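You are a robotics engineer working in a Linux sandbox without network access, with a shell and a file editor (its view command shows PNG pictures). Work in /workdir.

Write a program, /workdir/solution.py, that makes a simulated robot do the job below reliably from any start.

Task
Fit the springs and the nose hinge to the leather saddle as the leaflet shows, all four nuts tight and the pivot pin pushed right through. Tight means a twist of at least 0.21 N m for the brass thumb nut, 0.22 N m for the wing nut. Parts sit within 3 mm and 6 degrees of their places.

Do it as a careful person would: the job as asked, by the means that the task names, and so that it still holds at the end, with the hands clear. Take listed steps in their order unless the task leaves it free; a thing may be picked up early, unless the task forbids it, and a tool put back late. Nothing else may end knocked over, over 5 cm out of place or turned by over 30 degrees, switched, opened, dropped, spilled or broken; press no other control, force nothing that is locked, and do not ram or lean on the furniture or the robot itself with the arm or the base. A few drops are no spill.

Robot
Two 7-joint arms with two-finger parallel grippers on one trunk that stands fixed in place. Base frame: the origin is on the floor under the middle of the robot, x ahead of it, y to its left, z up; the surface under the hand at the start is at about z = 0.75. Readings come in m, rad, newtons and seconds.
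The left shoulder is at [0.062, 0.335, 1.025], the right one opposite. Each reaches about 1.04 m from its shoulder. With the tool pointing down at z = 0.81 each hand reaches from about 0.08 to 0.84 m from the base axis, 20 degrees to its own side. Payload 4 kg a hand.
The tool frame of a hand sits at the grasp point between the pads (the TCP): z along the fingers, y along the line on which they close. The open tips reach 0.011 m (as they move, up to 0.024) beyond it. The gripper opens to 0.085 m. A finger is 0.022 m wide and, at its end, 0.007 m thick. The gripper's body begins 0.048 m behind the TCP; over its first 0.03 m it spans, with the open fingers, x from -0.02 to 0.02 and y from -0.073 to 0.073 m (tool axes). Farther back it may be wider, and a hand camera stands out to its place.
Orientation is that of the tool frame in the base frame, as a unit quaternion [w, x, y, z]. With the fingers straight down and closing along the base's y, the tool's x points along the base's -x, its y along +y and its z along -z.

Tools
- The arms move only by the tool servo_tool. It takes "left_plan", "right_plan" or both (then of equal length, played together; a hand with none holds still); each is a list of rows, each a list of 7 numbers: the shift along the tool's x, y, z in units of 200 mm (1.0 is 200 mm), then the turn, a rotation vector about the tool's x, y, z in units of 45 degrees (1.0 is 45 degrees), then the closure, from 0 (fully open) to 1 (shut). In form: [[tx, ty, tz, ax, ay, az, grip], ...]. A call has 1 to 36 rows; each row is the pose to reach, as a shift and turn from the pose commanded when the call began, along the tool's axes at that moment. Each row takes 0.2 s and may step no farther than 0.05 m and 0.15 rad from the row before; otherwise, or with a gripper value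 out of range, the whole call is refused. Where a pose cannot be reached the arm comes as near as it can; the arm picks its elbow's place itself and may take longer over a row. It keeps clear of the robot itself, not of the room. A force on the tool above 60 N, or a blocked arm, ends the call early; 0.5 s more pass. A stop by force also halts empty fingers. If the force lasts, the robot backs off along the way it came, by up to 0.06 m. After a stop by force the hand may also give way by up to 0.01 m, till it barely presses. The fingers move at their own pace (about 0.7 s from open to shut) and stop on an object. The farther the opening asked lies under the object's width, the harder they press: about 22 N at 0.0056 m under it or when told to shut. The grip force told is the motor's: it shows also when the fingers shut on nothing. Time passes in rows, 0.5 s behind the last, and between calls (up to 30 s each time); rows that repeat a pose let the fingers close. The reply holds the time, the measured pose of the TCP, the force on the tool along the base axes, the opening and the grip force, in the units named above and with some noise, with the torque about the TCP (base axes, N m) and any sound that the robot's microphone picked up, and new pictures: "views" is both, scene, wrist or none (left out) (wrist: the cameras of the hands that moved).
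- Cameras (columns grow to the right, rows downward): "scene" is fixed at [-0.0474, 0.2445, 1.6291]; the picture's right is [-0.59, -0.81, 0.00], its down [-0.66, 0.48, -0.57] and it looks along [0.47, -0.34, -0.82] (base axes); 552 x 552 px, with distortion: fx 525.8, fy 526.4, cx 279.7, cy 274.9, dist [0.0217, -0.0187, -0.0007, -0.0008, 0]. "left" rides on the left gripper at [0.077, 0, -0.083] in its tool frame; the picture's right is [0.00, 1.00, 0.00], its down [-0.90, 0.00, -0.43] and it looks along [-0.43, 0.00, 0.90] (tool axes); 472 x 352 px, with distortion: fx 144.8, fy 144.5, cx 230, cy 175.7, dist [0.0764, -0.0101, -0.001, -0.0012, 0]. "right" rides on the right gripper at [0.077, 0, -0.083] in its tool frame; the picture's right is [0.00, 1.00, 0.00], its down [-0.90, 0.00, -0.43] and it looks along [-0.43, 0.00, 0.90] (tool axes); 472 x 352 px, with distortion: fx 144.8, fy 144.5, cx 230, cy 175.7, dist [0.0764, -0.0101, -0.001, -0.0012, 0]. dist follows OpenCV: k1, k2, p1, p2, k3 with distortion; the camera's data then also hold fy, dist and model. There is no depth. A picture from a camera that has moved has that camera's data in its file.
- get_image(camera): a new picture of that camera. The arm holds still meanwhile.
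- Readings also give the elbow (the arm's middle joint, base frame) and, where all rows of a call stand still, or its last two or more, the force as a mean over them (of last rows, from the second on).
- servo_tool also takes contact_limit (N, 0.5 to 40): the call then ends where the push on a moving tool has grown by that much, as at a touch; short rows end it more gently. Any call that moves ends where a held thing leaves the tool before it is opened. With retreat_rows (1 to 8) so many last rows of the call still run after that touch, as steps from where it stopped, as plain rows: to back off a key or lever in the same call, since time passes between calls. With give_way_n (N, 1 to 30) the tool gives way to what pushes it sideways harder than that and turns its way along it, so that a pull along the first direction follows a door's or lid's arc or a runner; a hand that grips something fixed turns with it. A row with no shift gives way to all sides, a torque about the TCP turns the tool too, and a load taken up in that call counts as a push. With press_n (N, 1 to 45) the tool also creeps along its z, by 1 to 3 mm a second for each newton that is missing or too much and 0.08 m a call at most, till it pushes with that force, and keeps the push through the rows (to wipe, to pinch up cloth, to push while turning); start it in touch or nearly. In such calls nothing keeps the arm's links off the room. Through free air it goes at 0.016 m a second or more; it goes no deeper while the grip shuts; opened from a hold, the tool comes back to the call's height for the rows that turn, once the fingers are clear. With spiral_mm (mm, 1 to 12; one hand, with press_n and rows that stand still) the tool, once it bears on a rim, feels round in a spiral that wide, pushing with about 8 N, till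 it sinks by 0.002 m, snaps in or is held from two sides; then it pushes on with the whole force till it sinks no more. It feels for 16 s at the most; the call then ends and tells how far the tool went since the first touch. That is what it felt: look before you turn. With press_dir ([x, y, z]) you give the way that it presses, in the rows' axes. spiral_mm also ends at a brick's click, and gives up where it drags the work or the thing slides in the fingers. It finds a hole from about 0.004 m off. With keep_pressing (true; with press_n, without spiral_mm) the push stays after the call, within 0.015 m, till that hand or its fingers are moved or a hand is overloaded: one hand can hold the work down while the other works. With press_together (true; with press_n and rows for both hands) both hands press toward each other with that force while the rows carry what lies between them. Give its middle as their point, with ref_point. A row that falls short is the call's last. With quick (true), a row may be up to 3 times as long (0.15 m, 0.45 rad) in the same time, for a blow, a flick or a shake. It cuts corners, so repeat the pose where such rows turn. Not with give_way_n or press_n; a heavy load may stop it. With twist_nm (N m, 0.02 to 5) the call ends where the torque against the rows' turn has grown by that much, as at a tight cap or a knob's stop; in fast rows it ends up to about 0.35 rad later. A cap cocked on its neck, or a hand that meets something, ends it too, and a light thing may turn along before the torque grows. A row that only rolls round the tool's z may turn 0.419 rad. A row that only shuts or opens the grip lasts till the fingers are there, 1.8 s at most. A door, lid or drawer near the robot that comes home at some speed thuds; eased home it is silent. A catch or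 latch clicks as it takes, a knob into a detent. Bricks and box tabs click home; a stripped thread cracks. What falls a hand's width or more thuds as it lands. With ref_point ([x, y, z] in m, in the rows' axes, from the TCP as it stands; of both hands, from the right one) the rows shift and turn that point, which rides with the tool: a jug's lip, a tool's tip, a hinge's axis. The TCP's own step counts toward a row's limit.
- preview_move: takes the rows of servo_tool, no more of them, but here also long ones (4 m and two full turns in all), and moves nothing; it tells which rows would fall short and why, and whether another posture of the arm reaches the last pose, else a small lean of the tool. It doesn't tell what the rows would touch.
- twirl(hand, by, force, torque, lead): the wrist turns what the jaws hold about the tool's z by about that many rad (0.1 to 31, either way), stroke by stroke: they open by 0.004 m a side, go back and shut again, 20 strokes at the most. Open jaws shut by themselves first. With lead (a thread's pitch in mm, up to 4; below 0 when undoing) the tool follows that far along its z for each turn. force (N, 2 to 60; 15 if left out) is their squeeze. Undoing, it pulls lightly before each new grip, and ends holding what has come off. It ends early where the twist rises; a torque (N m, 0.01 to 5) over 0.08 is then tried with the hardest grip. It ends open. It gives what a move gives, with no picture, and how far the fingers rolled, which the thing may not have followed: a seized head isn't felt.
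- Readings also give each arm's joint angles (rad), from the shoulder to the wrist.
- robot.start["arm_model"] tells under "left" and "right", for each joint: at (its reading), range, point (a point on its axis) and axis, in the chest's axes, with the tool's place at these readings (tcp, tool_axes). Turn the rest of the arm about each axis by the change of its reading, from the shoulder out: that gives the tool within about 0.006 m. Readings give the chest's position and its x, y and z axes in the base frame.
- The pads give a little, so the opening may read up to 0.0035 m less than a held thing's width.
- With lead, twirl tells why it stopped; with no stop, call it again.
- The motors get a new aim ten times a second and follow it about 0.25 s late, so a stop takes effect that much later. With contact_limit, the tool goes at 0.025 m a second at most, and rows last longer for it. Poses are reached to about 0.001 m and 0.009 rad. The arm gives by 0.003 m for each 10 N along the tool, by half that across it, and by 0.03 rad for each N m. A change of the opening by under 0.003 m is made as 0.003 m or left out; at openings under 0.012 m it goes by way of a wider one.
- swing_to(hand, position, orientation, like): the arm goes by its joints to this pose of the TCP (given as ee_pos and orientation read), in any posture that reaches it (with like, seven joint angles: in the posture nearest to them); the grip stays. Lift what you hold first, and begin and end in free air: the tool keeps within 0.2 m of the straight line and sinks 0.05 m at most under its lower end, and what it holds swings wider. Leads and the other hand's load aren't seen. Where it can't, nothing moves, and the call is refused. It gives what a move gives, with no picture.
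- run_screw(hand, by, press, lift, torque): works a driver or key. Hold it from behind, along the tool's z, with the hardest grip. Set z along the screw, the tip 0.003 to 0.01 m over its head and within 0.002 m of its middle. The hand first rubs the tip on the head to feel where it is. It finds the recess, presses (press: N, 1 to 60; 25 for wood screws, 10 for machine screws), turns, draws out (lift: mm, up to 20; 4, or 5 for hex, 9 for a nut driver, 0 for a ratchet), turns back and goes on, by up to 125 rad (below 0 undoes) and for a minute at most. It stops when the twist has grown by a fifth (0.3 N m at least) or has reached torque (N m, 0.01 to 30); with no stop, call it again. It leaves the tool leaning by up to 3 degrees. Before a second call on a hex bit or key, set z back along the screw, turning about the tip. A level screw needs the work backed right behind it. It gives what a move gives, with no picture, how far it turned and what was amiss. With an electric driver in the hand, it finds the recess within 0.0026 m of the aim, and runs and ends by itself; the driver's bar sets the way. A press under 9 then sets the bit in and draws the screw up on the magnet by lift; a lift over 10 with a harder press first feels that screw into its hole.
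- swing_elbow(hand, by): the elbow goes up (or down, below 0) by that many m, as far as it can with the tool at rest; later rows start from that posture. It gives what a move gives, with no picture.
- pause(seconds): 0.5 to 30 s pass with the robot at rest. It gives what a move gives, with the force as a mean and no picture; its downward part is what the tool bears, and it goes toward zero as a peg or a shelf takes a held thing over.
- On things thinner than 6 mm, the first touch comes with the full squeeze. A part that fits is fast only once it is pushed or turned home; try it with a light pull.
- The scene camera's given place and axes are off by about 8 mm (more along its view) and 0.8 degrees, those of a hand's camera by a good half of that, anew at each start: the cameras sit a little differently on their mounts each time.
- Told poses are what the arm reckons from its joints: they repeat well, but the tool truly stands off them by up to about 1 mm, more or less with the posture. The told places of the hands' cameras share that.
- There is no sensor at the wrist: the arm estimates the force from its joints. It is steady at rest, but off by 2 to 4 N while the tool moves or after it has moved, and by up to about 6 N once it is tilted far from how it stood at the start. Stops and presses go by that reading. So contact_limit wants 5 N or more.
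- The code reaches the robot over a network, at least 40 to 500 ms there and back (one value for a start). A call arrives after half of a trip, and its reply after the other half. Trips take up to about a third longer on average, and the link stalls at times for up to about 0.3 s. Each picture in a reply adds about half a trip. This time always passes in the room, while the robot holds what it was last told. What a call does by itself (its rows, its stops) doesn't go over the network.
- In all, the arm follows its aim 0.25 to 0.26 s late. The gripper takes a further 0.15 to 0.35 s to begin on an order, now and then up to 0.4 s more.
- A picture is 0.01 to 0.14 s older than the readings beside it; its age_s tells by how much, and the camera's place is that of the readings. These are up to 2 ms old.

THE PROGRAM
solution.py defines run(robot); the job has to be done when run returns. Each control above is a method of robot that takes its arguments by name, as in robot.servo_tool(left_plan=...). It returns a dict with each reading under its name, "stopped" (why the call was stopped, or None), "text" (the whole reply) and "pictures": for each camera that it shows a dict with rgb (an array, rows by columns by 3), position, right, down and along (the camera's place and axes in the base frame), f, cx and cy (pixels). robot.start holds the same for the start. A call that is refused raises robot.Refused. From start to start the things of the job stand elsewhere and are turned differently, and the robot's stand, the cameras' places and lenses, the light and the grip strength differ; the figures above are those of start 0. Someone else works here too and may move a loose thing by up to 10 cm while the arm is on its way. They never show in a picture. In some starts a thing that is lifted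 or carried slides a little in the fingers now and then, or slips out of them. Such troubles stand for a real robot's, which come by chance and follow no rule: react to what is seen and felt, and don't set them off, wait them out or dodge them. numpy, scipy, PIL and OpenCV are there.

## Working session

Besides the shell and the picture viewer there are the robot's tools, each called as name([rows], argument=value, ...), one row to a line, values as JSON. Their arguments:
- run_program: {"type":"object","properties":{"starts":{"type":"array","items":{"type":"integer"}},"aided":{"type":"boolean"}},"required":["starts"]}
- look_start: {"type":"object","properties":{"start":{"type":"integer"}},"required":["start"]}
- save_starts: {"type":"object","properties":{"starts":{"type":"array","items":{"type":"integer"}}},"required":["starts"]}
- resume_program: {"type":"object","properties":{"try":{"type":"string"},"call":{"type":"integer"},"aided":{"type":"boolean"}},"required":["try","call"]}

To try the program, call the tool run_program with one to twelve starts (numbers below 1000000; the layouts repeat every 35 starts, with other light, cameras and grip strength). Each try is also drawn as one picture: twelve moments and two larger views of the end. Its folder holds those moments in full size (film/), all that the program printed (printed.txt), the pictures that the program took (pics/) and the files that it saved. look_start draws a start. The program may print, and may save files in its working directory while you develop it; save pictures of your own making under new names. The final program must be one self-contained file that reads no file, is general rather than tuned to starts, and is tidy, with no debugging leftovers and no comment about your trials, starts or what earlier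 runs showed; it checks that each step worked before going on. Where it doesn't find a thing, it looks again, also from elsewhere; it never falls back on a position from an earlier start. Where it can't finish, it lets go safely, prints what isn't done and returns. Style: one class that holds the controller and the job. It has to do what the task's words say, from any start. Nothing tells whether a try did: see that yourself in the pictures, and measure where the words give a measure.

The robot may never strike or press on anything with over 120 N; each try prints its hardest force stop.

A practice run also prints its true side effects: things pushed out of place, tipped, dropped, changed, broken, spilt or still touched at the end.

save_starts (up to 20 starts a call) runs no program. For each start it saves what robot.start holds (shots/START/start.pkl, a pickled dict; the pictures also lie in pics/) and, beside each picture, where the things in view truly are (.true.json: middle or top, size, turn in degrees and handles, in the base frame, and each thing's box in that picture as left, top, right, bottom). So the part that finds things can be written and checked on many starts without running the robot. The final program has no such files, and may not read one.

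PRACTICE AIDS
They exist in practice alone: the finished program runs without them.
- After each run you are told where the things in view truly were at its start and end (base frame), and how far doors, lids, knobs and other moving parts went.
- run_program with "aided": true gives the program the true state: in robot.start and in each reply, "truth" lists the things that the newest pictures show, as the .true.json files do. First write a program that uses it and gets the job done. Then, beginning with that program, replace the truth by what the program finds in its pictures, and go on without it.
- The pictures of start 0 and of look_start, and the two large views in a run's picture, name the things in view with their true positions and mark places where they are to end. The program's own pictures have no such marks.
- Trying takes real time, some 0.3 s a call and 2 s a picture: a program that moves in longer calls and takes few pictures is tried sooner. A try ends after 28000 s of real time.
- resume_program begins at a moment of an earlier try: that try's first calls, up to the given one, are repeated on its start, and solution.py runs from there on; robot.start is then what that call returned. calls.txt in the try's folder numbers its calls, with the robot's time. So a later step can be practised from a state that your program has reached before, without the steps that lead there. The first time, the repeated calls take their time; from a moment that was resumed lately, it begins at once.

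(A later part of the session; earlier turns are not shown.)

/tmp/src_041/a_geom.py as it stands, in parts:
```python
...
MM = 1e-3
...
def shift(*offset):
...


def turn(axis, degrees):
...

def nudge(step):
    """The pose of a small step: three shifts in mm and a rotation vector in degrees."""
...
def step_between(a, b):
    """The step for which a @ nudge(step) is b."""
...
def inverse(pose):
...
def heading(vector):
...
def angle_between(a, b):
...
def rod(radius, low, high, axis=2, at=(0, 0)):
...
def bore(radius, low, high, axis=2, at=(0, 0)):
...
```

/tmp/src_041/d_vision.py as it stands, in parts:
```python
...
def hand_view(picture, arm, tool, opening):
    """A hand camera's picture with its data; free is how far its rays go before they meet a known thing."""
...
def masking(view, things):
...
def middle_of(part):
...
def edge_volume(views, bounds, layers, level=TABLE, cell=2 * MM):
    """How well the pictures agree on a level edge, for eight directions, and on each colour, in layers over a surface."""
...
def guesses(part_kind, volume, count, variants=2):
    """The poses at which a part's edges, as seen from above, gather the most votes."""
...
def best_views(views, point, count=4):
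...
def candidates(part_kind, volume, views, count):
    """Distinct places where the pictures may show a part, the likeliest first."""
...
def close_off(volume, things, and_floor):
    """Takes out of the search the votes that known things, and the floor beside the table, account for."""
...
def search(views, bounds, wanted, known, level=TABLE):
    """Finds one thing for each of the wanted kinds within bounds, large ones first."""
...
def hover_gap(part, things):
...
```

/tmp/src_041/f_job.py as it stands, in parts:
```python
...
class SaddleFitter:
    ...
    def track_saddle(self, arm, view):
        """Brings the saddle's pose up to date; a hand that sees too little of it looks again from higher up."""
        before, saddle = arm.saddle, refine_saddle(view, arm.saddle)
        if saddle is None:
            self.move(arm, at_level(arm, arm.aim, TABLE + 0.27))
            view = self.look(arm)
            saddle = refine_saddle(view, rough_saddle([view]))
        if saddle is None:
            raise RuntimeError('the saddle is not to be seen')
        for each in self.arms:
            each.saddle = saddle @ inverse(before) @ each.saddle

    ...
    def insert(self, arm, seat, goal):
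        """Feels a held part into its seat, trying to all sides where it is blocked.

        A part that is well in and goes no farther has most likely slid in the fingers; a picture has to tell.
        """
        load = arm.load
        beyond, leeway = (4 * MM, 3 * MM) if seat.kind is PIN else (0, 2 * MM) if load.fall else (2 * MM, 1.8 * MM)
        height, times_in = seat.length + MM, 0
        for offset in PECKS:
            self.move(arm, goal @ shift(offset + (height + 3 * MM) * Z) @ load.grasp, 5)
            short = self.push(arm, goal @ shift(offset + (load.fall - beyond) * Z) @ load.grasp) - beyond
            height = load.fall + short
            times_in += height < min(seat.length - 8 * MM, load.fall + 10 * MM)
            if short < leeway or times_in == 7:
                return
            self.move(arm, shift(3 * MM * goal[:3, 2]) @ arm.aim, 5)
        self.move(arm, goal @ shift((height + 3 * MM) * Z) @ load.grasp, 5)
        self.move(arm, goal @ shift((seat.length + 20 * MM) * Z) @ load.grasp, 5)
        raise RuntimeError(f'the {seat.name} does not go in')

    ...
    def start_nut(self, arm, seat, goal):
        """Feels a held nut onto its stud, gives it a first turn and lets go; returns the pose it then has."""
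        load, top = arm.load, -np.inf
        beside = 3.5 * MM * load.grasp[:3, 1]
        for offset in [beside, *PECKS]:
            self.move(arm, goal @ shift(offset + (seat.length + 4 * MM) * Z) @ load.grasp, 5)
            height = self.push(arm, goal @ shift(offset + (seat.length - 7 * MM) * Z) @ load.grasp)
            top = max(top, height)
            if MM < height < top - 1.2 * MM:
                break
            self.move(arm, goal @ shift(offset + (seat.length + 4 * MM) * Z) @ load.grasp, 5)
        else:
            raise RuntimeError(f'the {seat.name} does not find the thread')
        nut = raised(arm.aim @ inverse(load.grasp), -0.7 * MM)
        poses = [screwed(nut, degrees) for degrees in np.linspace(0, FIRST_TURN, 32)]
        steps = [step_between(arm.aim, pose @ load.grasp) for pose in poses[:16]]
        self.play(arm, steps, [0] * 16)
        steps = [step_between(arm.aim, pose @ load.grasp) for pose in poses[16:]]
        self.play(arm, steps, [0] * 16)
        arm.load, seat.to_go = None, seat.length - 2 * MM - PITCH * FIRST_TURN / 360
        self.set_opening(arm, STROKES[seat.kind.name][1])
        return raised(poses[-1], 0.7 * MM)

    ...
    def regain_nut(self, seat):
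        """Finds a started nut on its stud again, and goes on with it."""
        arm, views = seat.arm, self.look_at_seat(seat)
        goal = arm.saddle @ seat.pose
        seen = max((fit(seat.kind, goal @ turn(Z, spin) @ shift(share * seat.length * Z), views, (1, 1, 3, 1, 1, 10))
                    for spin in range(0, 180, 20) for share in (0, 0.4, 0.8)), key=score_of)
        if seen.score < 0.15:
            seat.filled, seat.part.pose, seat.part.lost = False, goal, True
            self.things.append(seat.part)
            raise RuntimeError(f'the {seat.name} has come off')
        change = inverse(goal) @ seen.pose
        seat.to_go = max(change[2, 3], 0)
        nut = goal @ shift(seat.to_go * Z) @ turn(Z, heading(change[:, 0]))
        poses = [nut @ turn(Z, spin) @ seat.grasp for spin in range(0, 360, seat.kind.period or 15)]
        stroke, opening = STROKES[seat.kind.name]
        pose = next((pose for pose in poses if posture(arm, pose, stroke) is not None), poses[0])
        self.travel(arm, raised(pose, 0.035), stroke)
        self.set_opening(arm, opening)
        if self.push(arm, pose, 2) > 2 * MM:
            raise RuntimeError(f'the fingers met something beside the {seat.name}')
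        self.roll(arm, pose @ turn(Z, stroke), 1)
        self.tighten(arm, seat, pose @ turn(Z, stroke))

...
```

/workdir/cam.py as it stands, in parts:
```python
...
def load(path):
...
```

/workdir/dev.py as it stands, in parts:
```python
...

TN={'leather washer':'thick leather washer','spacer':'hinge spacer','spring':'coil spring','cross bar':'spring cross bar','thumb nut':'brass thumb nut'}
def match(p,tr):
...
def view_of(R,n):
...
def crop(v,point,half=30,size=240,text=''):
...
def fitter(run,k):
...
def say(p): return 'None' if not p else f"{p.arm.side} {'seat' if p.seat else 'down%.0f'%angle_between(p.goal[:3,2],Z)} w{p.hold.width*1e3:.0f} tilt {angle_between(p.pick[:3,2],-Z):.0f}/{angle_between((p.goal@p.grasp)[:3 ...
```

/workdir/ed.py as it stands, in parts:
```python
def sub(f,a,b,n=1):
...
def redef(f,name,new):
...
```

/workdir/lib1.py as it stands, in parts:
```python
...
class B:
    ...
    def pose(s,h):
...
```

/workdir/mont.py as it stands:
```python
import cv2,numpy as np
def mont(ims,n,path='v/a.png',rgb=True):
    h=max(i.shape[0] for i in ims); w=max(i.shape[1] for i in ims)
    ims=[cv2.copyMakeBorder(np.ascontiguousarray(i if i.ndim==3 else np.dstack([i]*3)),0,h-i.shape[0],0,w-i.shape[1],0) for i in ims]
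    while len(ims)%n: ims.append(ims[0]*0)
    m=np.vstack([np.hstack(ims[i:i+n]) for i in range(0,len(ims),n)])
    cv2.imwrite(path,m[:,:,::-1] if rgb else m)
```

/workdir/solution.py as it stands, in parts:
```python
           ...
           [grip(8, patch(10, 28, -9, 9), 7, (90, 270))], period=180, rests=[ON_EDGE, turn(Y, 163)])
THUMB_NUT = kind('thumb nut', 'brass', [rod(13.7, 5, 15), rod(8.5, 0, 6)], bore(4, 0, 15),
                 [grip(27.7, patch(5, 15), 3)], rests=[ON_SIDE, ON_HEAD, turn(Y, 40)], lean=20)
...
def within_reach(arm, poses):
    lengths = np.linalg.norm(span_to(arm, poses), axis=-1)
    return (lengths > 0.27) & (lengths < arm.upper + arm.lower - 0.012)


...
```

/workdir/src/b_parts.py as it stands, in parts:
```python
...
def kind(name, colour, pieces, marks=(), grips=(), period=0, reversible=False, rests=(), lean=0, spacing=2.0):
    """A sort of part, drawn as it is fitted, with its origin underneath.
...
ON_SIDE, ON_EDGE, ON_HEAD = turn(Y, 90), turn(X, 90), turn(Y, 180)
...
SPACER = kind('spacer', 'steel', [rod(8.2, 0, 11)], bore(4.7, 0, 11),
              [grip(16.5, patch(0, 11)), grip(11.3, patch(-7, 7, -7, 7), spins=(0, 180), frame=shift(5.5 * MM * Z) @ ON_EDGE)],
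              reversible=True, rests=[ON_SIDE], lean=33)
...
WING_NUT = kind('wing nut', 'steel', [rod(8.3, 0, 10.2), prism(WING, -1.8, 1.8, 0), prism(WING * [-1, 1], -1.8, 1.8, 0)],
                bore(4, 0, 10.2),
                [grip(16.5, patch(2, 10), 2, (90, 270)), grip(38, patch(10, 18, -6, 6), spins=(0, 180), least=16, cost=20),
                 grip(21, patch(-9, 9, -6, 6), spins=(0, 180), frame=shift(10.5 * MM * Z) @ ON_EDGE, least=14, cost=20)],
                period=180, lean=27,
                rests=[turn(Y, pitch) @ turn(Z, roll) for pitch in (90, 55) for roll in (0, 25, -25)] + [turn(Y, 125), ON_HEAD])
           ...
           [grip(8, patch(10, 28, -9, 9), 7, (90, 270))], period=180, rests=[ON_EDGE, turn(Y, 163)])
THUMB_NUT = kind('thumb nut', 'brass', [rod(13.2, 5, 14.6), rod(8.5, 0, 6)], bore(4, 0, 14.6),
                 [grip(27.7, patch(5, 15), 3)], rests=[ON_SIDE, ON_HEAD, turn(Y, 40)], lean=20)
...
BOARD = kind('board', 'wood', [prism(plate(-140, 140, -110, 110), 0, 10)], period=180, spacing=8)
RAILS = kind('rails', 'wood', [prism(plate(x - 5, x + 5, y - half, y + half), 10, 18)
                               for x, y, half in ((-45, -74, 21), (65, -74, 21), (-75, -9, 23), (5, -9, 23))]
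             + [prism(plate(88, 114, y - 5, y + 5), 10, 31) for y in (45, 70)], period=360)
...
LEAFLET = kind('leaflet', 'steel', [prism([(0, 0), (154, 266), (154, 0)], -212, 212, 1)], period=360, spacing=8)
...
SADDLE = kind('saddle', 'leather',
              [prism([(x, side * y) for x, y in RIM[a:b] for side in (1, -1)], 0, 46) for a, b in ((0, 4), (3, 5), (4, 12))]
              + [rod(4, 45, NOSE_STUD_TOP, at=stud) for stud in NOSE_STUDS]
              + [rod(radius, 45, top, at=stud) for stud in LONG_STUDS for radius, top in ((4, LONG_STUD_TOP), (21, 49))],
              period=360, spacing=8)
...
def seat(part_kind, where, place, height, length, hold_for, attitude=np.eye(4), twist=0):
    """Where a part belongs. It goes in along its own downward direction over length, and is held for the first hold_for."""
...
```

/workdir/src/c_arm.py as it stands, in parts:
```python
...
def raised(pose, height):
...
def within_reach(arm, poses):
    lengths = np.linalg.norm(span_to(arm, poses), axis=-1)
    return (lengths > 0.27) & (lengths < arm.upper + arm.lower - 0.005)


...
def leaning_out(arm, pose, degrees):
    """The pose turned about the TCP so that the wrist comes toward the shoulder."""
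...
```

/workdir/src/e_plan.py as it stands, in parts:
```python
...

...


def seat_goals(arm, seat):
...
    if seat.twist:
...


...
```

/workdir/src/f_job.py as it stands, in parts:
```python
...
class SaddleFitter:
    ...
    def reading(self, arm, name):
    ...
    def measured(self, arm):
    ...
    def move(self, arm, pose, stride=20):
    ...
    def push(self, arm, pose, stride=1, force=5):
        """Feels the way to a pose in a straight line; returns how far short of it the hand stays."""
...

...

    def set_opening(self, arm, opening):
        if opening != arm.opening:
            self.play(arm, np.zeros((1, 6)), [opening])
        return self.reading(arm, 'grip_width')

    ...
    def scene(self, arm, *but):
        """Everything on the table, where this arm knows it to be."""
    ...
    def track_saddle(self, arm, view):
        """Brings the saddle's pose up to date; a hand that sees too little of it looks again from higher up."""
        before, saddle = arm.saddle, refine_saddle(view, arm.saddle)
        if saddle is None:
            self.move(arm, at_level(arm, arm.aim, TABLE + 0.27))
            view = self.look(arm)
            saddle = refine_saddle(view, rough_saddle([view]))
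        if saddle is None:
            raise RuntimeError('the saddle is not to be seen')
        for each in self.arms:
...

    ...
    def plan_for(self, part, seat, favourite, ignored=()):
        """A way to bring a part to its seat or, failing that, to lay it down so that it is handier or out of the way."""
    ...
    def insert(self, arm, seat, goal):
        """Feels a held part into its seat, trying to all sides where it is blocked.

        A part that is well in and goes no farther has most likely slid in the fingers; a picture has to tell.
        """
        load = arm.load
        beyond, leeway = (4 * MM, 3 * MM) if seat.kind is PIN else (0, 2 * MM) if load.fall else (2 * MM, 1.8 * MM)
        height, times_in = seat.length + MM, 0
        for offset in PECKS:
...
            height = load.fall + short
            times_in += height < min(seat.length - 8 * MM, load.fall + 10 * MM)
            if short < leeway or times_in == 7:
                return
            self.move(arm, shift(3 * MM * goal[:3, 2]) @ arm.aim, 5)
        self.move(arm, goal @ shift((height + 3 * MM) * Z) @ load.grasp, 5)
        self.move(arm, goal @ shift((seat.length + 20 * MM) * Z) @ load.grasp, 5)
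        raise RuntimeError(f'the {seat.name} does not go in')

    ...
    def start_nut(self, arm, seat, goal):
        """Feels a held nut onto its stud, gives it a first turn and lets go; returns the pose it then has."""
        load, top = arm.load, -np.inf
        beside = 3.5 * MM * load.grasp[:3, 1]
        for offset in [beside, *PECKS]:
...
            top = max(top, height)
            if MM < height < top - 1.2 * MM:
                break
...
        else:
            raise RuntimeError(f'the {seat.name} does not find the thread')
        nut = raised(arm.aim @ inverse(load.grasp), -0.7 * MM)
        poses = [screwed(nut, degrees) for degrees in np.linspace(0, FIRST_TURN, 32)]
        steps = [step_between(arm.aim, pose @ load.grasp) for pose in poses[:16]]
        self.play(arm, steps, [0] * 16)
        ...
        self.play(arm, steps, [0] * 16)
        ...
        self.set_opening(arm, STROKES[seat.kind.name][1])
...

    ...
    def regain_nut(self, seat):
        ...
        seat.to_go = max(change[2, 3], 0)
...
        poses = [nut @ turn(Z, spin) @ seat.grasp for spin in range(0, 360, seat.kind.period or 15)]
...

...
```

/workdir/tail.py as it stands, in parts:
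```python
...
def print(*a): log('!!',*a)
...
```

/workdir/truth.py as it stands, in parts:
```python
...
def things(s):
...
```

View /workdir/v/a.png

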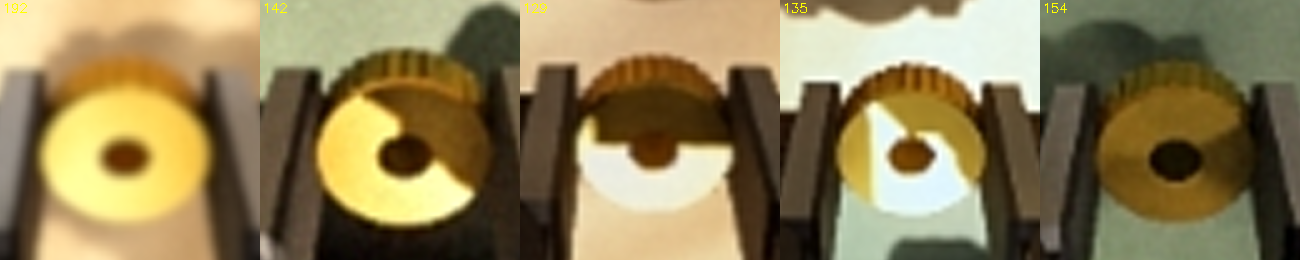

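```bash
cd /workdir; cp -r src /tmp/src_041; cat ed.py; cat > /tmp/e1.py <<'E'
from ed import *
sub('b',"[rod(13.7, 5, 15), rod(8.5, 0, 6)], bore(4, 0, 15),","[rod(13.2, 5, 14.6), rod(8.5, 0, 6)], bore(4, 0, 14.6),")
sub('c',"arm.upper + arm.lower - 0.012)","arm.upper + arm.lower - 0.005)")
redef('e','seat_goals','''def leant_to(arm, nut):
    """A nut's pose; where the arm is too short to stand plumb over it, it leans as little as will do."""
    middle = nut @ shift(0.01 * Z)
    options = (leaning_out(arm, middle, degrees) for degrees in np.arange(0, 8, 0.25))
    return next((each for each in options if within_reach(arm, each @ shift(0.05 * Z) @ ON_HEAD)), middle) @ shift(-0.01 * Z)


def seat_goals(arm, seat):
    goal, period = arm.saddle @ seat.pose, seat.kind.period or 15
    if seat.twist:
        goal, period = leant_to(arm, goal), 15
    return [(20 * angle_between(goal[:3, 2], Z) if seat.twist else 0, goal @ turn(Z, spin)) for spin in range(0, 360, period)]
''')
sub('f',"each.saddle = saddle @ inverse(before) @ each.saddle","each.saddle = saddle @ np.linalg.inv(before) @ each.saddle")
sub('f','''    def set_opening(self, arm, opening):''','''    def peck(self, arm, above, below):
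        """A push from one pose to another. Repeated stops let the hand creep aside, so its aim is first drawn to its reading."""
        self.move(arm, above, 5)
        arm.aim = arm.aim @ nudge(step_between(arm.aim, self.measured(arm)) / 2)
        return self.push(arm, below)

    def set_opening(self, arm, opening):''')
sub('f','''            self.move(arm, goal @ shift(offset + (height + 3 * MM) * Z) @ load.grasp, 5)
            short = self.push(arm, goal @ shift(offset + (load.fall - beyond) * Z) @ load.grasp) - beyond
''','''            above, below = (goal @ shift(offset + each * Z) @ load.grasp for each in (height + 3 * MM, load.fall - beyond))
            short = self.peck(arm, above, below) - beyond
''')
sub('f','''            self.move(arm, goal @ shift(offset + (seat.length + 4 * MM) * Z) @ load.grasp, 5)
            height = self.push(arm, goal @ shift(offset + (seat.length - 7 * MM) * Z) @ load.grasp)
''','''            above, below = (goal @ shift(offset + (seat.length + each * MM) * Z) @ load.grasp for each in (4, -7))
            height = self.peck(arm, above, below)
''')
sub('f','''            self.move(arm, goal @ shift(offset + (seat.length + 4 * MM) * Z) @ load.grasp, 5)
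        else:''','''            self.move(arm, above, 5)
        else:''')
sub('f',"        return raised(poses[-1], 0.7 * MM)","        return shift(0.7 * MM * Z + seat.kind.middle[2] * (Z - goal[:3, 2])) @ poses[-1]")
sub('f',"nut = goal @ shift(seat.to_go * Z) @ turn(Z, heading(change[:, 0]))","nut = leant_to(arm, goal @ shift(seat.to_go * Z) @ turn(Z, heading(change[:, 0])))")
E
PYTHONPATH=. python /tmp/e1.py; cat > /tmp/r6.py <<'E'
exec(open('/workdir/dev.py').read())
RO=pickle.load(open('rough.pkl','rb')); F,R=fitter('041_start80',0)
out=[]
for i in range(35):
    S=RO[i]; S=S if isinstance(S,np.ndarray) and S.shape==(4,4) else [x for x in S if getattr(x,'shape',0)==(4,4)][0]
    for k in (16,17):
        l=[angle_between(leant_to(a,S@F.seats[k].pose)[:3,2],Z) if within_reach(a,leant_to(a,S@F.seats[k].pose)@shift(.06*Z)@ON_HEAD) else 99 for a in F.arms]
        if min(l)>0: out.append((i,k,(S[:2,3]*1e3).round().tolist(),np.round(l,1).tolist()))
print(out)
for t in F.things:
    if t.kind in (SPACER,WING_NUT): print(t.kind.name,middle_of(t)*1e3,angle_between(t.pose[:3,2],Z))
ims=[crop(view_of(R,n),[881,-353,758],26,220) for n in (27,28,29)]+[crop(view_of(R,n),[704,262,758],22,220) for n in (5,6)]+[crop(view_of(R,n),[881,-353,758],22,220) for n in (12,)]
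mont(ims,6)
F,R=fitter('041_start77',17); p=[t for t in F.things if t.kind is THUMB_NUT][0]; print(say(F.plan_for(p,F.seats[17],F.arms[0])))
E
python /tmp/r6.py
```

```text
def sub(f,a,b,n=1):
    f='/workdir/'+({'a':'src/a_geom.py','b':'src/b_parts.py','c':'src/c_arm.py','d':'src/d_vision.py','e':'src/e_plan.py','f':'src/f_job.py'}.get(f,f))
    s=open(f).read(); assert a in s,(f,a); open(f,'w').write(s.replace(a,b,n))
def redef(f,name,new):
    import re,glob
    f=glob.glob(f'/workdir/src/{f}_*.py')[0]; s=open(f).read()
    m=re.search(r'^( *)def '+name+r'\(.*?\n(?=\n+ {0,4}(?:def|#|@|class)(?<!     def)|\n\n[A-Z]|\Z)' if 0 else r'^( *)def '+name+r'\(',s,re.M); assert m,name
    ind=len(m.group(1)); e=re.compile(r'\n+(?= {0,%d}\S)|\n*\Z'%ind).search(s,m.end())
    open(f,'w').write(s[:m.start()]+new.strip('\n')+s[e.start():] if new else s[:m.start()]+s[e.end():])
[(6, 17, [697.0, -115.0], [7.3, 1.5]), (7, 17, [697.0, -61.0], [2.8, 4.7]), (13, 17, [700.0, -22.0], [0.8, 99.0]), (25, 17, [703.0, -64.0], [4.0, 5.5]), (26, 17, [700.0, -124.0], [99.0, 1.2])]
wing nut [ 509.97 -343.65  770.87] 2.1576739353605108
wing nut [ 392.09 -331.38  760.55] 0.7026380287263009
spacer [615.87 296.09 756.04] 4.137948394592634
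spacer [ 881.44 -352.52  759.14] 92.00873414230924
left seat w28 tilt 3/5 side 0 c82 sp14
```

View /workdir/v/a.png

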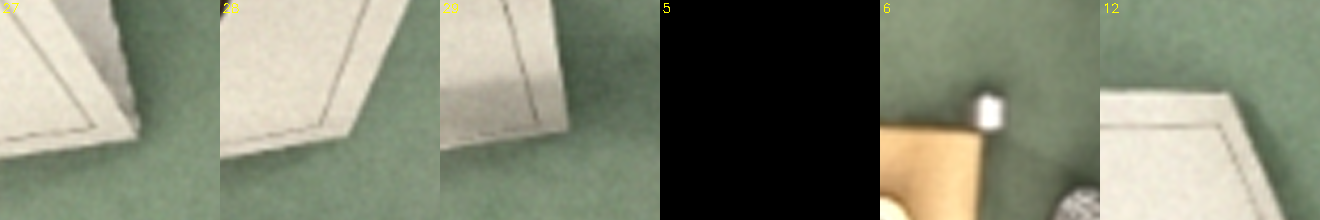

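```bash
cd /workdir; sed -n 1,75p src/d_vision.py; ls -d runs/03*_start{5,8,10,31,34,45,66,40,43,69} runs/041_start{75,78,80} 2>/dev/null | tr '\n' ' '
```

```text
# ---------------------------------------------------------------- pictures

def colour_classes(rgb, grey):
    """For each of the COLOURS, 100 where a pixel may show it; glare may be any bright stuff."""
    balanced = np.log(rgb / grey + 6)
    red, yellow = balanced[..., 0] - balanced[..., 1], balanced[..., 1] - balanced[..., 2]
    glaring = rgb[..., :2].min(-1) > 235
    neutral = (red > -0.08) & (red < 0.12) & (yellow < 0.13)
    classes = {'iron': neutral & ~glaring | (rgb.max(-1) < 40), 'steel': neutral & (rgb[..., 1] > 70) | (rgb.min(-1) > 225),
               'leather': (red > 0.25) & (yellow > 0.15) & (yellow < 1.4 * red), 'red': (red > 0.3) & (red > 1.7 * yellow),
               'brass': (red > -0.06) & (yellow > 0.12 + 2.3 * red) | glaring, 'wood': (red > -0.04) & (yellow > 0.1) | glaring}
    return np.uint8(np.stack([classes[colour] for colour in COLOURS], -1)) * 100


def hand_view(picture, arm, tool, opening):
    """A hand camera's picture with its data; free is how far its rays go before they meet a known thing."""
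    told = shift(picture['position'])
    told[:3, :3] = Rotation.from_matrix(np.c_[picture['right'], picture['down'], picture['along']]).as_matrix()
    lens = np.array([[picture['f'], 0, picture['cx']], [0, picture['fy'], picture['cy']], [0, 0, 1]])
    rows, columns = picture['rgb'].shape[:2]
    view = Record(picture=picture, side=arm.side, tool=tool, opening=opening, told=told, pose=told @ arm.mount, lens=lens,
                  distortion=np.array(picture['dist'], float), smooth=cv2.GaussianBlur(np.float32(picture['rgb']), (0, 0), 0.5))
    pixels = np.dstack(np.meshgrid(np.arange(0.5, columns, 2), np.arange(0.5, rows, 2)))
    view.rays = np.float32(sight_lines(view, pixels) @ view.pose[:3, :3]).reshape(*pixels.shape[:2], 3)
    view.free = np.full(pixels.shape[:2], 9.0)
    view.classes = colour_classes(view.smooth, arm.grey)
    view = without(view, hand_at(opening).in_view, tool)
    view.free = cv2.erode(view.free, cv2.getStructuringElement(cv2.MORPH_CROSS, (3, 3)))
    return view


def without(view, shape, pose):
    """The view in which a shape of convex pieces hides what is behind it and no longer passes for metal."""
    camera = inverse(pose) @ view.pose
    eye, rays, free = camera[:3, 3], view.rays @ camera[:3, :3].T, view.free.copy()
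    for piece, faces in zip(shape.pieces, shape.planes):
        toward = unit(piece.mean(0) - eye)
        spread = (unit(piece - eye) @ toward).min()
        near = rays @ toward > (spread if spread > 0 else -1)
        free[near] = np.minimum(free[near], first_hit(faces, eye, rays[near]))
    classes = view.classes.copy()
    classes[cv2.resize(np.float32(free < view.free), classes.shape[1::-1]) > 0, :2] = 0
    return Record(**{**vars(view), 'free': free, 'classes': classes})


def masking(view, things):
    for thing in things:
        view = without(view, thing.kind.body, thing.pose)
    return view


def is_shown(view, points, pixels):
    cells = np.clip(pixels / 2 + 0.25, 0, np.array(view.free.shape[::-1]) - 1).astype(int)
    distances = np.linalg.norm(points - view.pose[:3, 3], axis=-1)
    return in_picture(view, pixels) & (distances < view.free[cells[..., 1], cells[..., 0]] + 4 * MM)


def colours_at(view, points, method=cv2.INTER_LINEAR):
    """The colours at a two-dimensional array of points, and which of these the picture shows."""
    pixels = project(view, points)
    return sample(view.smooth, pixels, method), is_shown(view, points, pixels)


def level_grid(x0, x1, y0, y1, z, cell):
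    x, y = np.meshgrid(np.arange(x0, x1, cell), np.arange(y0, y1, cell))
    return np.dstack([x, y, np.full(x.shape, z)])


# ---------------------------------------------------------------- the saddle

def rough_saddle(views):
    """The saddle's pose from its brown rim round a grey plate."""
    cell, half = 3 * MM, 80
    grid = level_grid(0.1, 1.1, -0.7, 0.7, TABLE + PLATE_TOP, cell)
    ridges, counts = 0, 0
runs/031_start5 runs/031_start8 runs/033_start5 runs/033_start8 runs/034_start45 runs/034_start5 runs/034_start66 runs/041_start75 runs/041_start78 runs/041_start80 
```

```bash
cd /workdir; cat > /tmp/r7.py <<'E'
exec(open('/workdir/dev.py').read())
from truth import things
ims=[]; OUT={}
for run in sys.argv[2:]:
    F,R=fitter(run,0); st=int(run.split('start')[1]); tr=[np.array(t['centre']) for t in things(st%35) if t['name']=='hinge spacer']
    calls=pickle.load(open(f'runs/{run}/state0.pkl','rb'))['calls']
    views=[view_of(R,r.n) for r in R if r.tag=='view' and r.call<=calls]
    tr2=[np.array(t['centre']) for v in views for t in v.truth if t['name']=='hinge spacer']; tr=tr2 or tr
    known=[t for t in F.scene(F.arms[0]) if t.kind not in (SPACER,RAILS)]; x,y=F.arms[0].saddle[:2,3]
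    masked=[masking(v,[t for t in known if t.kind is not BOARD]) for v in views]
    vol=edge_volume(masked,(x-.35,x+.3,y-.6,y+.6),16); close_off(vol,known,True)
    P=candidates(SPACER,vol,masked,14)
    for p in P: p.score*=.6 if hover_gap(p,known)>9*MM else 1
    K=[]
    for p in sorted(P,key=score_of)[::-1]:
        if all(np.linalg.norm(middle_of(p)-middle_of(q))>.01 for q in K): K.append(p)
    print(run,*['%.2f/t%.0f/d%.0f'%(p.score,angle_between(p.pose[:3,2],Z),min(np.linalg.norm(middle_of(p)-t) for t in tr)*1e3) for p in K[:7]])
    OUT[run]=[(p.pose,p.score,min(np.linalg.norm(middle_of(p)-t) for t in tr)) for p in K[:12]]
    for p in K[:7]:
        v=(best_views(views,middle_of(p)) or views)[0]; ims.append(crop(v,middle_of(p)*1e3,14,110,'%.2f'%p.score))
pickle.dump((OUT,ims),open(f'/tmp/r7_{sys.argv[1]}.pkl','wb'))
E
PYTHONPATH=. python /tmp/r7.py 0 034_start5 033_start8 034_start45 034_start66 & PYTHONPATH=. python /tmp/r7.py 1 041_start75 041_start78 041_start80; wait; python -c "
import pickle; from mont import mont
mont(sum([pickle.load(open(f'/tmp/r7_{i}.pkl','rb'))[1] for i in (0,1)],[]),7)"
```

```text
Traceback (most recent call last):
Traceback (most recent call last):
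  File "/tmp/r7.py", line 1, in <module>
    exec(open('/workdir/dev.py').read())
    ~~~~^^^^^^^^^^^^^^^^^^^^^^^^^^^^^^^^
  File "<string>", line 3, in <module>
  File "/workdir/src/a_geom.py", line 11, in <module>
    import cv2
ModuleNotFoundError: No module named 'cv2'
  File "/tmp/r7.py", line 1, in <module>
    exec(open('/workdir/dev.py').read())
    ~~~~^^^^^^^^^^^^^^^^^^^^^^^^^^^^^^^^
  File "<string>", line 3, in <module>
  File "/workdir/src/a_geom.py", line 11, in <module>
    import cv2
ModuleNotFoundError: No module named 'cv2'
Traceback (most recent call last):
  File "<string>", line 3, in <module>
    mont(sum([pickle.load(open(f'/tmp/r7_{i}.pkl','rb'))[1] for i in (0,1)],[]),7)
                          ~~~~^^^^^^^^^^^^^^^^^^^^^^^^^
FileNotFoundError: [Errno 2] No such file or directory: '/tmp/r7_0.pkl'
```

View /workdir/v/a.png

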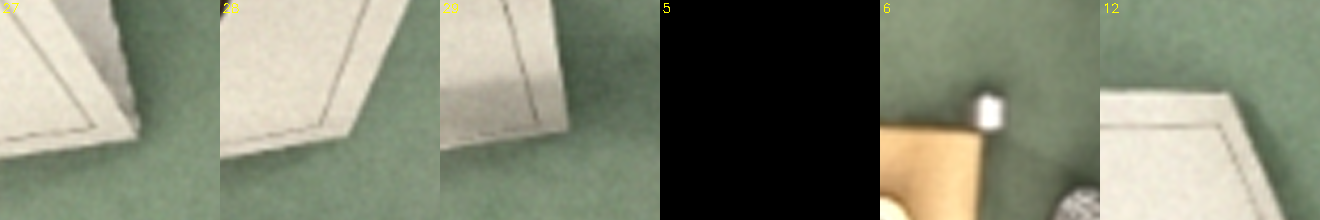

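```bash
cd /workdir; python /tmp/r7.py 0 034_start5 033_start8 034_start45 034_start66 & python /tmp/r7.py 1 041_start75 041_start78 041_start80; wait; python -c "
import pickle; from mont import mont
mont(sum([pickle.load(open(f'/tmp/r7_{i}.pkl','rb'))[1] for i in (0,1)],[]),7)"
```

```text
041_start75 0.39/t84/d1 0.30/t91/d2 0.20/t96/d20 0.18/t92/d680 0.14/t5/d684 0.14/t6/d54 0.12/t6/d208
041_start78 0.38/t8/d7 0.30/t85/d0 0.20/t94/d234 0.15/t95/d178 0.12/t91/d181 0.07/t87/d261 0.07/t86/d302
041_start80 0.55/t4/d3 0.33/t93/d639 0.32/t87/d4 0.29/t96/d327 0.26/t94/d244 0.24/t97/d319 0.19/t94/d408
034_start5 0.36/t85/d1 0.36/t91/d4 0.22/t85/d36 0.13/t95/d11 0.13/t89/d205 0.12/t6/d55 0.12/t4/d25
033_start8 0.35/t8/d2 0.17/t97/d2 0.06/t88/d28
034_start45 0.48/t6/d2 0.23/t93/d3
034_start66 0.41/t6/d2 0.30/t85/d2 0.13/t3/d28
```

View /workdir/v/a.png

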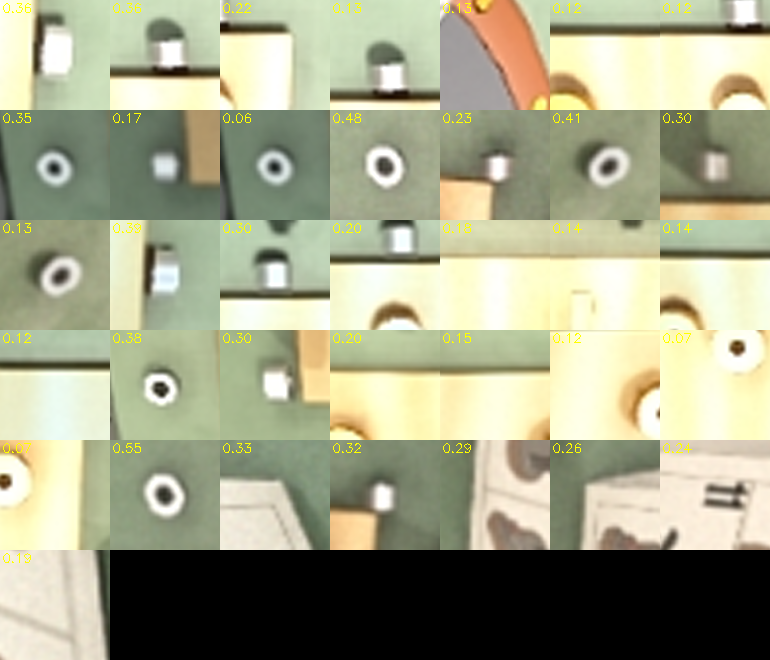

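```bash
cd /workdir; cat > /tmp/r8.py <<'E'
exec(open('/workdir/dev.py').read())
for d in sorted(glob.glob('runs/041_*')+glob.glob('runs/034_*')+glob.glob('runs/033_*')):
    try: st=pickle.load(open(d+'/state0.pkl','rb'))
    except Exception: continue
    S=st['arms'][0]['saddle']; T=st['things']
    print(d[5:],len(T),[((inverse(S)@p)[:2,3]*1e3).round().tolist()+[round(heading(p[:,0]))] for n,p in T if n=='leaflet'],sum(n=='board' for n,p in T),end='; ')
ims=[]
for run in ('041_start80','034_start45'):
    F,R=fitter(run,0); views=[view_of(R,n) for n in range(1,15)]; x,y=F.arms[0].saddle[:2,3]
    vol=edge_volume(views,(x-.35,x+.3,y-.6,y+.6),16); close_off(vol,[t for t in F.scene(F.arms[0]) if t.kind is SADDLE],False)
    P=sorted(candidates(LEAFLET,vol,views,10),key=score_of)[::-1]
    print('\n',run,[((p.pose[:2,3]*1e3).round().tolist(),round(heading(p.pose[:,0])),round(p.support,2),round(p.score,2)) for p in P[:5]])
    if run[:3]=='041': ims=[cv2.resize(v.picture['rgb'],None,fx=.7,fy=.7) for v in views[:3]+views[4:5]+views[7:10]+views[11:12]]
mont(ims,4)
E
python /tmp/r8.py | sed 's/np.float64//g'
```

```text
033_start0 22 [[204.0, -42.0, 0]] 2; 033_start1 22 [[158.0, 18.0, 5]] 2; 033_start14 22 [[147.0, 39.0, 5]] 2; 033_start22 22 [[203.0, -20.0, -7]] 2; 033_start5 22 [[141.0, -109.0, 2]] 2; 033_start7 22 [[206.0, -31.0, 2]] 2; 033_start8 22 [[182.0, 6.0, 6]] 2; 034_start14 22 [[147.0, 39.0, 5]] 2; 034_start2 22 [[179.0, 38.0, -1]] 2; 034_start22 22 [[203.0, -20.0, -7]] 2; 034_start39 22 [[126.0, -1.0, 4]] 2; 034_start41 22 [[180.0, 36.0, 0]] 2; 034_start45 22 [[199.0, -28.0, 7]] 2; 034_start5 22 [[141.0, -110.0, 2]] 2; 034_start54 21 [[176.0, -22.0, -10]] 2; 034_start58 22 [[171.0, 16.0, 1]] 2; 034_start66 22 [[196.0, 18.0, -6]] 2; 041_start70 22 [[201.0, -37.0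, 1]] 2; 041_start71 22 [[160.0, 17.0, 5]] 2; 041_start73 22 [[179.0, -49.0, -1]] 2; 041_start75 22 [[141.0, -110.0, 2]] 2; 041_start77 22 [[206.0, -32.0, 3]] 2; 041_start78 22 [[183.0, 6.0, 6]] 2; 041_start79 22 [[170.0, -48.0, 1]] 2; 041_start80 21 [] 2; 041_start81 22 [[146.0, -85.0, -4]] 2; 041_start82 22 [[154.0, -102.0, -2]] 2; 041_start83 22 [[150.0, -90.0, 9]] 2; 041_start85 22 [[157.0, -9.0, -15]] 2; 
 041_start80 [([855.0, -149.0], 7, (0.78), (0.78)), ([1018.0, -89.0], -179, (0.13), (0.13)), ([370.0, 86.0], 0, (0.18), (0.09)), ([845.0, -147.0], -171, (0.07), (0.07)), ([644.0, 255.0], -93, (0.1), (0.06))]

 034_start45 [([851.0, -143.0], 8, (0.69), (0.69)), ([1020.0, -87.0], -178, (0.11), (0.11)), ([641.0, 255.0], -93, (0.12), (0.07)), ([484.0, 264.0], -93, (0.15), (0.07)), ([1019.0, 79.0], 179, (0.06), (0.06))]
```

View /workdir/v/a.png

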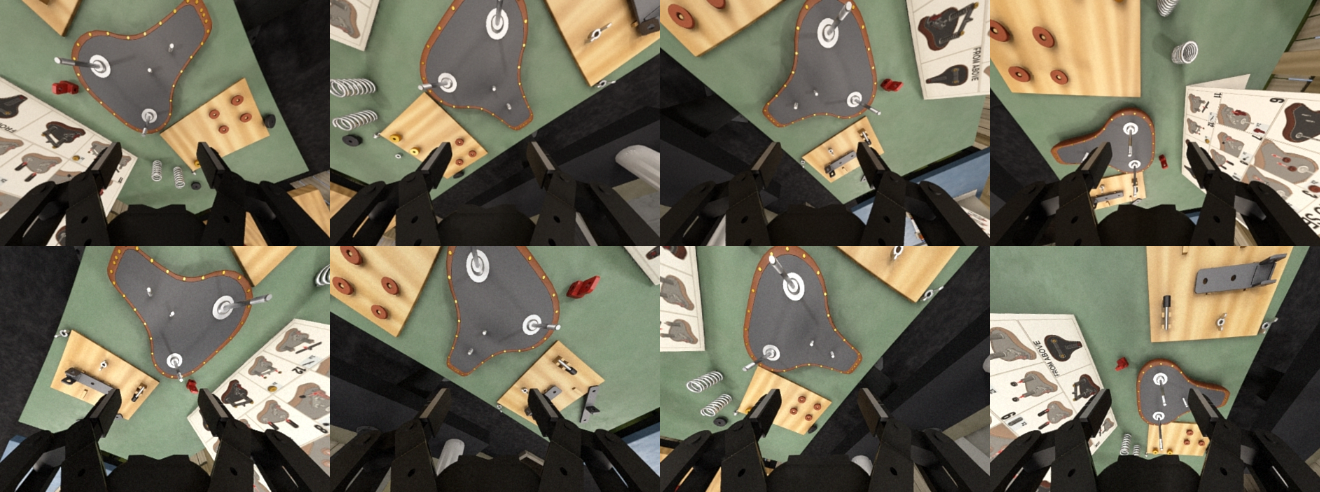

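```bash
cd /workdir; cat > /tmp/r8.py <<'E'
exec(open('/workdir/dev.py').read())
for run in ('041_start80','041_start77','041_start70'):
    F,R=fitter(run,0); views=[view_of(R,n) for n in range(1,15)]; x,y=F.arms[0].saddle[:2,3]
    known=[t for t in F.scene(F.arms[0]) if t.kind is SADDLE]; masked=[masking(v,known) for v in views]
    vol=edge_volume(masked,(x-.35,x+.3,y-.6,y+.6),16); close_off(vol,known,False)
    G=guesses(LEAFLET,vol,10); P=candidates(LEAFLET,vol,masked,10)
    print(run,[((g[:2,3]*1e3).round().tolist(),round(heading(g[:,0])),round(float(p.score),2)) for g,p in zip(G,P)])
    print([(p.kind.name,round(float(p.score),2)) for p in search(views,(x-.35,x+.3,y-.6,y+.6),[LEAFLET,BOARD,BOARD],known)])
E
python /tmp/r8.py
```

```text
041_start80 [([1023.0, 72.0], 180, 0.02), ([1023.0, -90.0], 180, 0.13), ([846.0, -149.0], 8, 0.78), ([369.0, 86.0], 0, 0.07), ([369.0, 222.0], 0, 0.03), ([846.0, -145.0], -172, 0.04), ([469.0, -305.0], -88, 0.05), ([595.0, 259.0], 86, 0.03), ([641.0, 259.0], -92, 0.06), ([617.0, -297.0], -86, 0.06)]
[('leaflet', 0.78), ('board', 0.71), ('board', 0.67)]
041_start77 [([907.0, -103.0], 4, 0.81), ([1071.0, -377.0], 180, 0.03), ([1071.0, 269.0], 180, 0.03), ([423.0, -381.0], 0, 0.08), ([419.0, 275.0], 0, 0.02), ([911.0, -101.0], -178, 0.03), ([644.0, -522.0], 90, 0.06), ([642.0, -522.0], -90, 0.04), ([663.0, 320.0], -88, 0.07), ([514.0, 318.0], -90, 0.1)]
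[('leaflet', 0.81), ('board', 0.72), ('board', 0.65)]
041_start70 [([757.0, -208.0], 0, 0.73), ([921.0, -512.0], 180, 0.0), ([923.0, -376.0], 180, 0.16), ([271.0, -514.0], 0, 0.03), ([757.0, -211.0], 178, 0.07), ([402.0, 235.0], -90, 0.06), ([554.0, 235.0], -90, 0.06), ([482.0, 233.0], 90, 0.04), ([526.0, 13.0], 90, 0.04), ([927.0, -157.0], -178, 0.16)]
[('board', 0.76), ('leaflet', 0.73), ('board', 0.51)]
```

```bash
cd /workdir; cat >> dev.py <<'E'
def survey_views(F,R,run):
    calls=pickle.load(open(f'/workdir/runs/{run}/state0.pkl','rb'))['calls']; A={a.side:a for a in F.arms}; out=[]
    for r in R:
        if r.tag=='view' and r.call<=calls: v=hand_view(r.picture,A[r.side],r.tool,r.opening); v.truth=r.truth; v.n=r.n; out.append(v)
    return out
E
cat > /tmp/r8.py <<'E'
exec(open('/workdir/dev.py').read())
for run in ('041_start80',):
    F,R=fitter(run,0); views=survey_views(F,R,run); x,y=F.arms[0].saddle[:2,3]
    known=[t for t in F.scene(F.arms[0]) if t.kind is SADDLE]; masked=[masking(v,known) for v in views]
    vol=edge_volume(masked,(x-.35,x+.3,y-.6,y+.6),16); close_off(vol,known,False)
    G=guesses(LEAFLET,vol,10); P=candidates(LEAFLET,vol,masked,10)
    print(run,[((g[:3,3]*1e3).round().tolist(),round(heading(g[:,0])),(p.pose[:2,3]*1e3).round().tolist(),round(float(p.score),2)) for g,p in zip(G,P)])
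    print([(p.kind.name,round(float(p.score),2)) for p in search(views,(x-.35,x+.3,y-.6,y+.6),[LEAFLET,BOARD,BOARD],known)])
st=pickle.load(open('runs/034_start54/state0.pkl','rb')); print(collections.Counter(n for n,p in st['things']))
E
python /tmp/r8.py
```

```text
041_start80 [([1021.0, -88.0, 750.0], 180, [1016.0, -88.0], 0.14), ([1021.0, 72.0, 750.0], 180, [1018.0, 72.0], 0.01), ([1021.0, -234.0, 750.0], 180, [1017.0, -232.0], 0.07), ([371.0, -428.0, 750.0], 0, [371.0, -428.0], 0.04), ([371.0, -230.0, 750.0], 0, [371.0, -234.0], 0.04), ([848.0, -145.0, 754.0], -172, [848.0, -146.0], 0.06), ([844.0, -111.0, 754.0], 8, [845.0, -107.0], 0.11), ([469.0, -303.0, 759.0], -88, [470.0, -304.0], 0.05), ([595.0, 259.0, 759.0], 86, [598.0, 258.0], 0.03), ([639.0, 259.0, 759.0], -92, [642.0, 255.0], 0.06)]
[('board', 0.71), ('board', 0.67)]
Counter({'leather washer': 4, 'board': 2, 'thumb nut': 2, 'wing nut': 2, 'spring': 2, 'spacer': 2, 'leaflet': 1, 'spring cup': 1, 'pivot block': 1, 'cross bar': 1, 'pivot pin': 1, 'nose hinge': 1, 'rails': 1})
```

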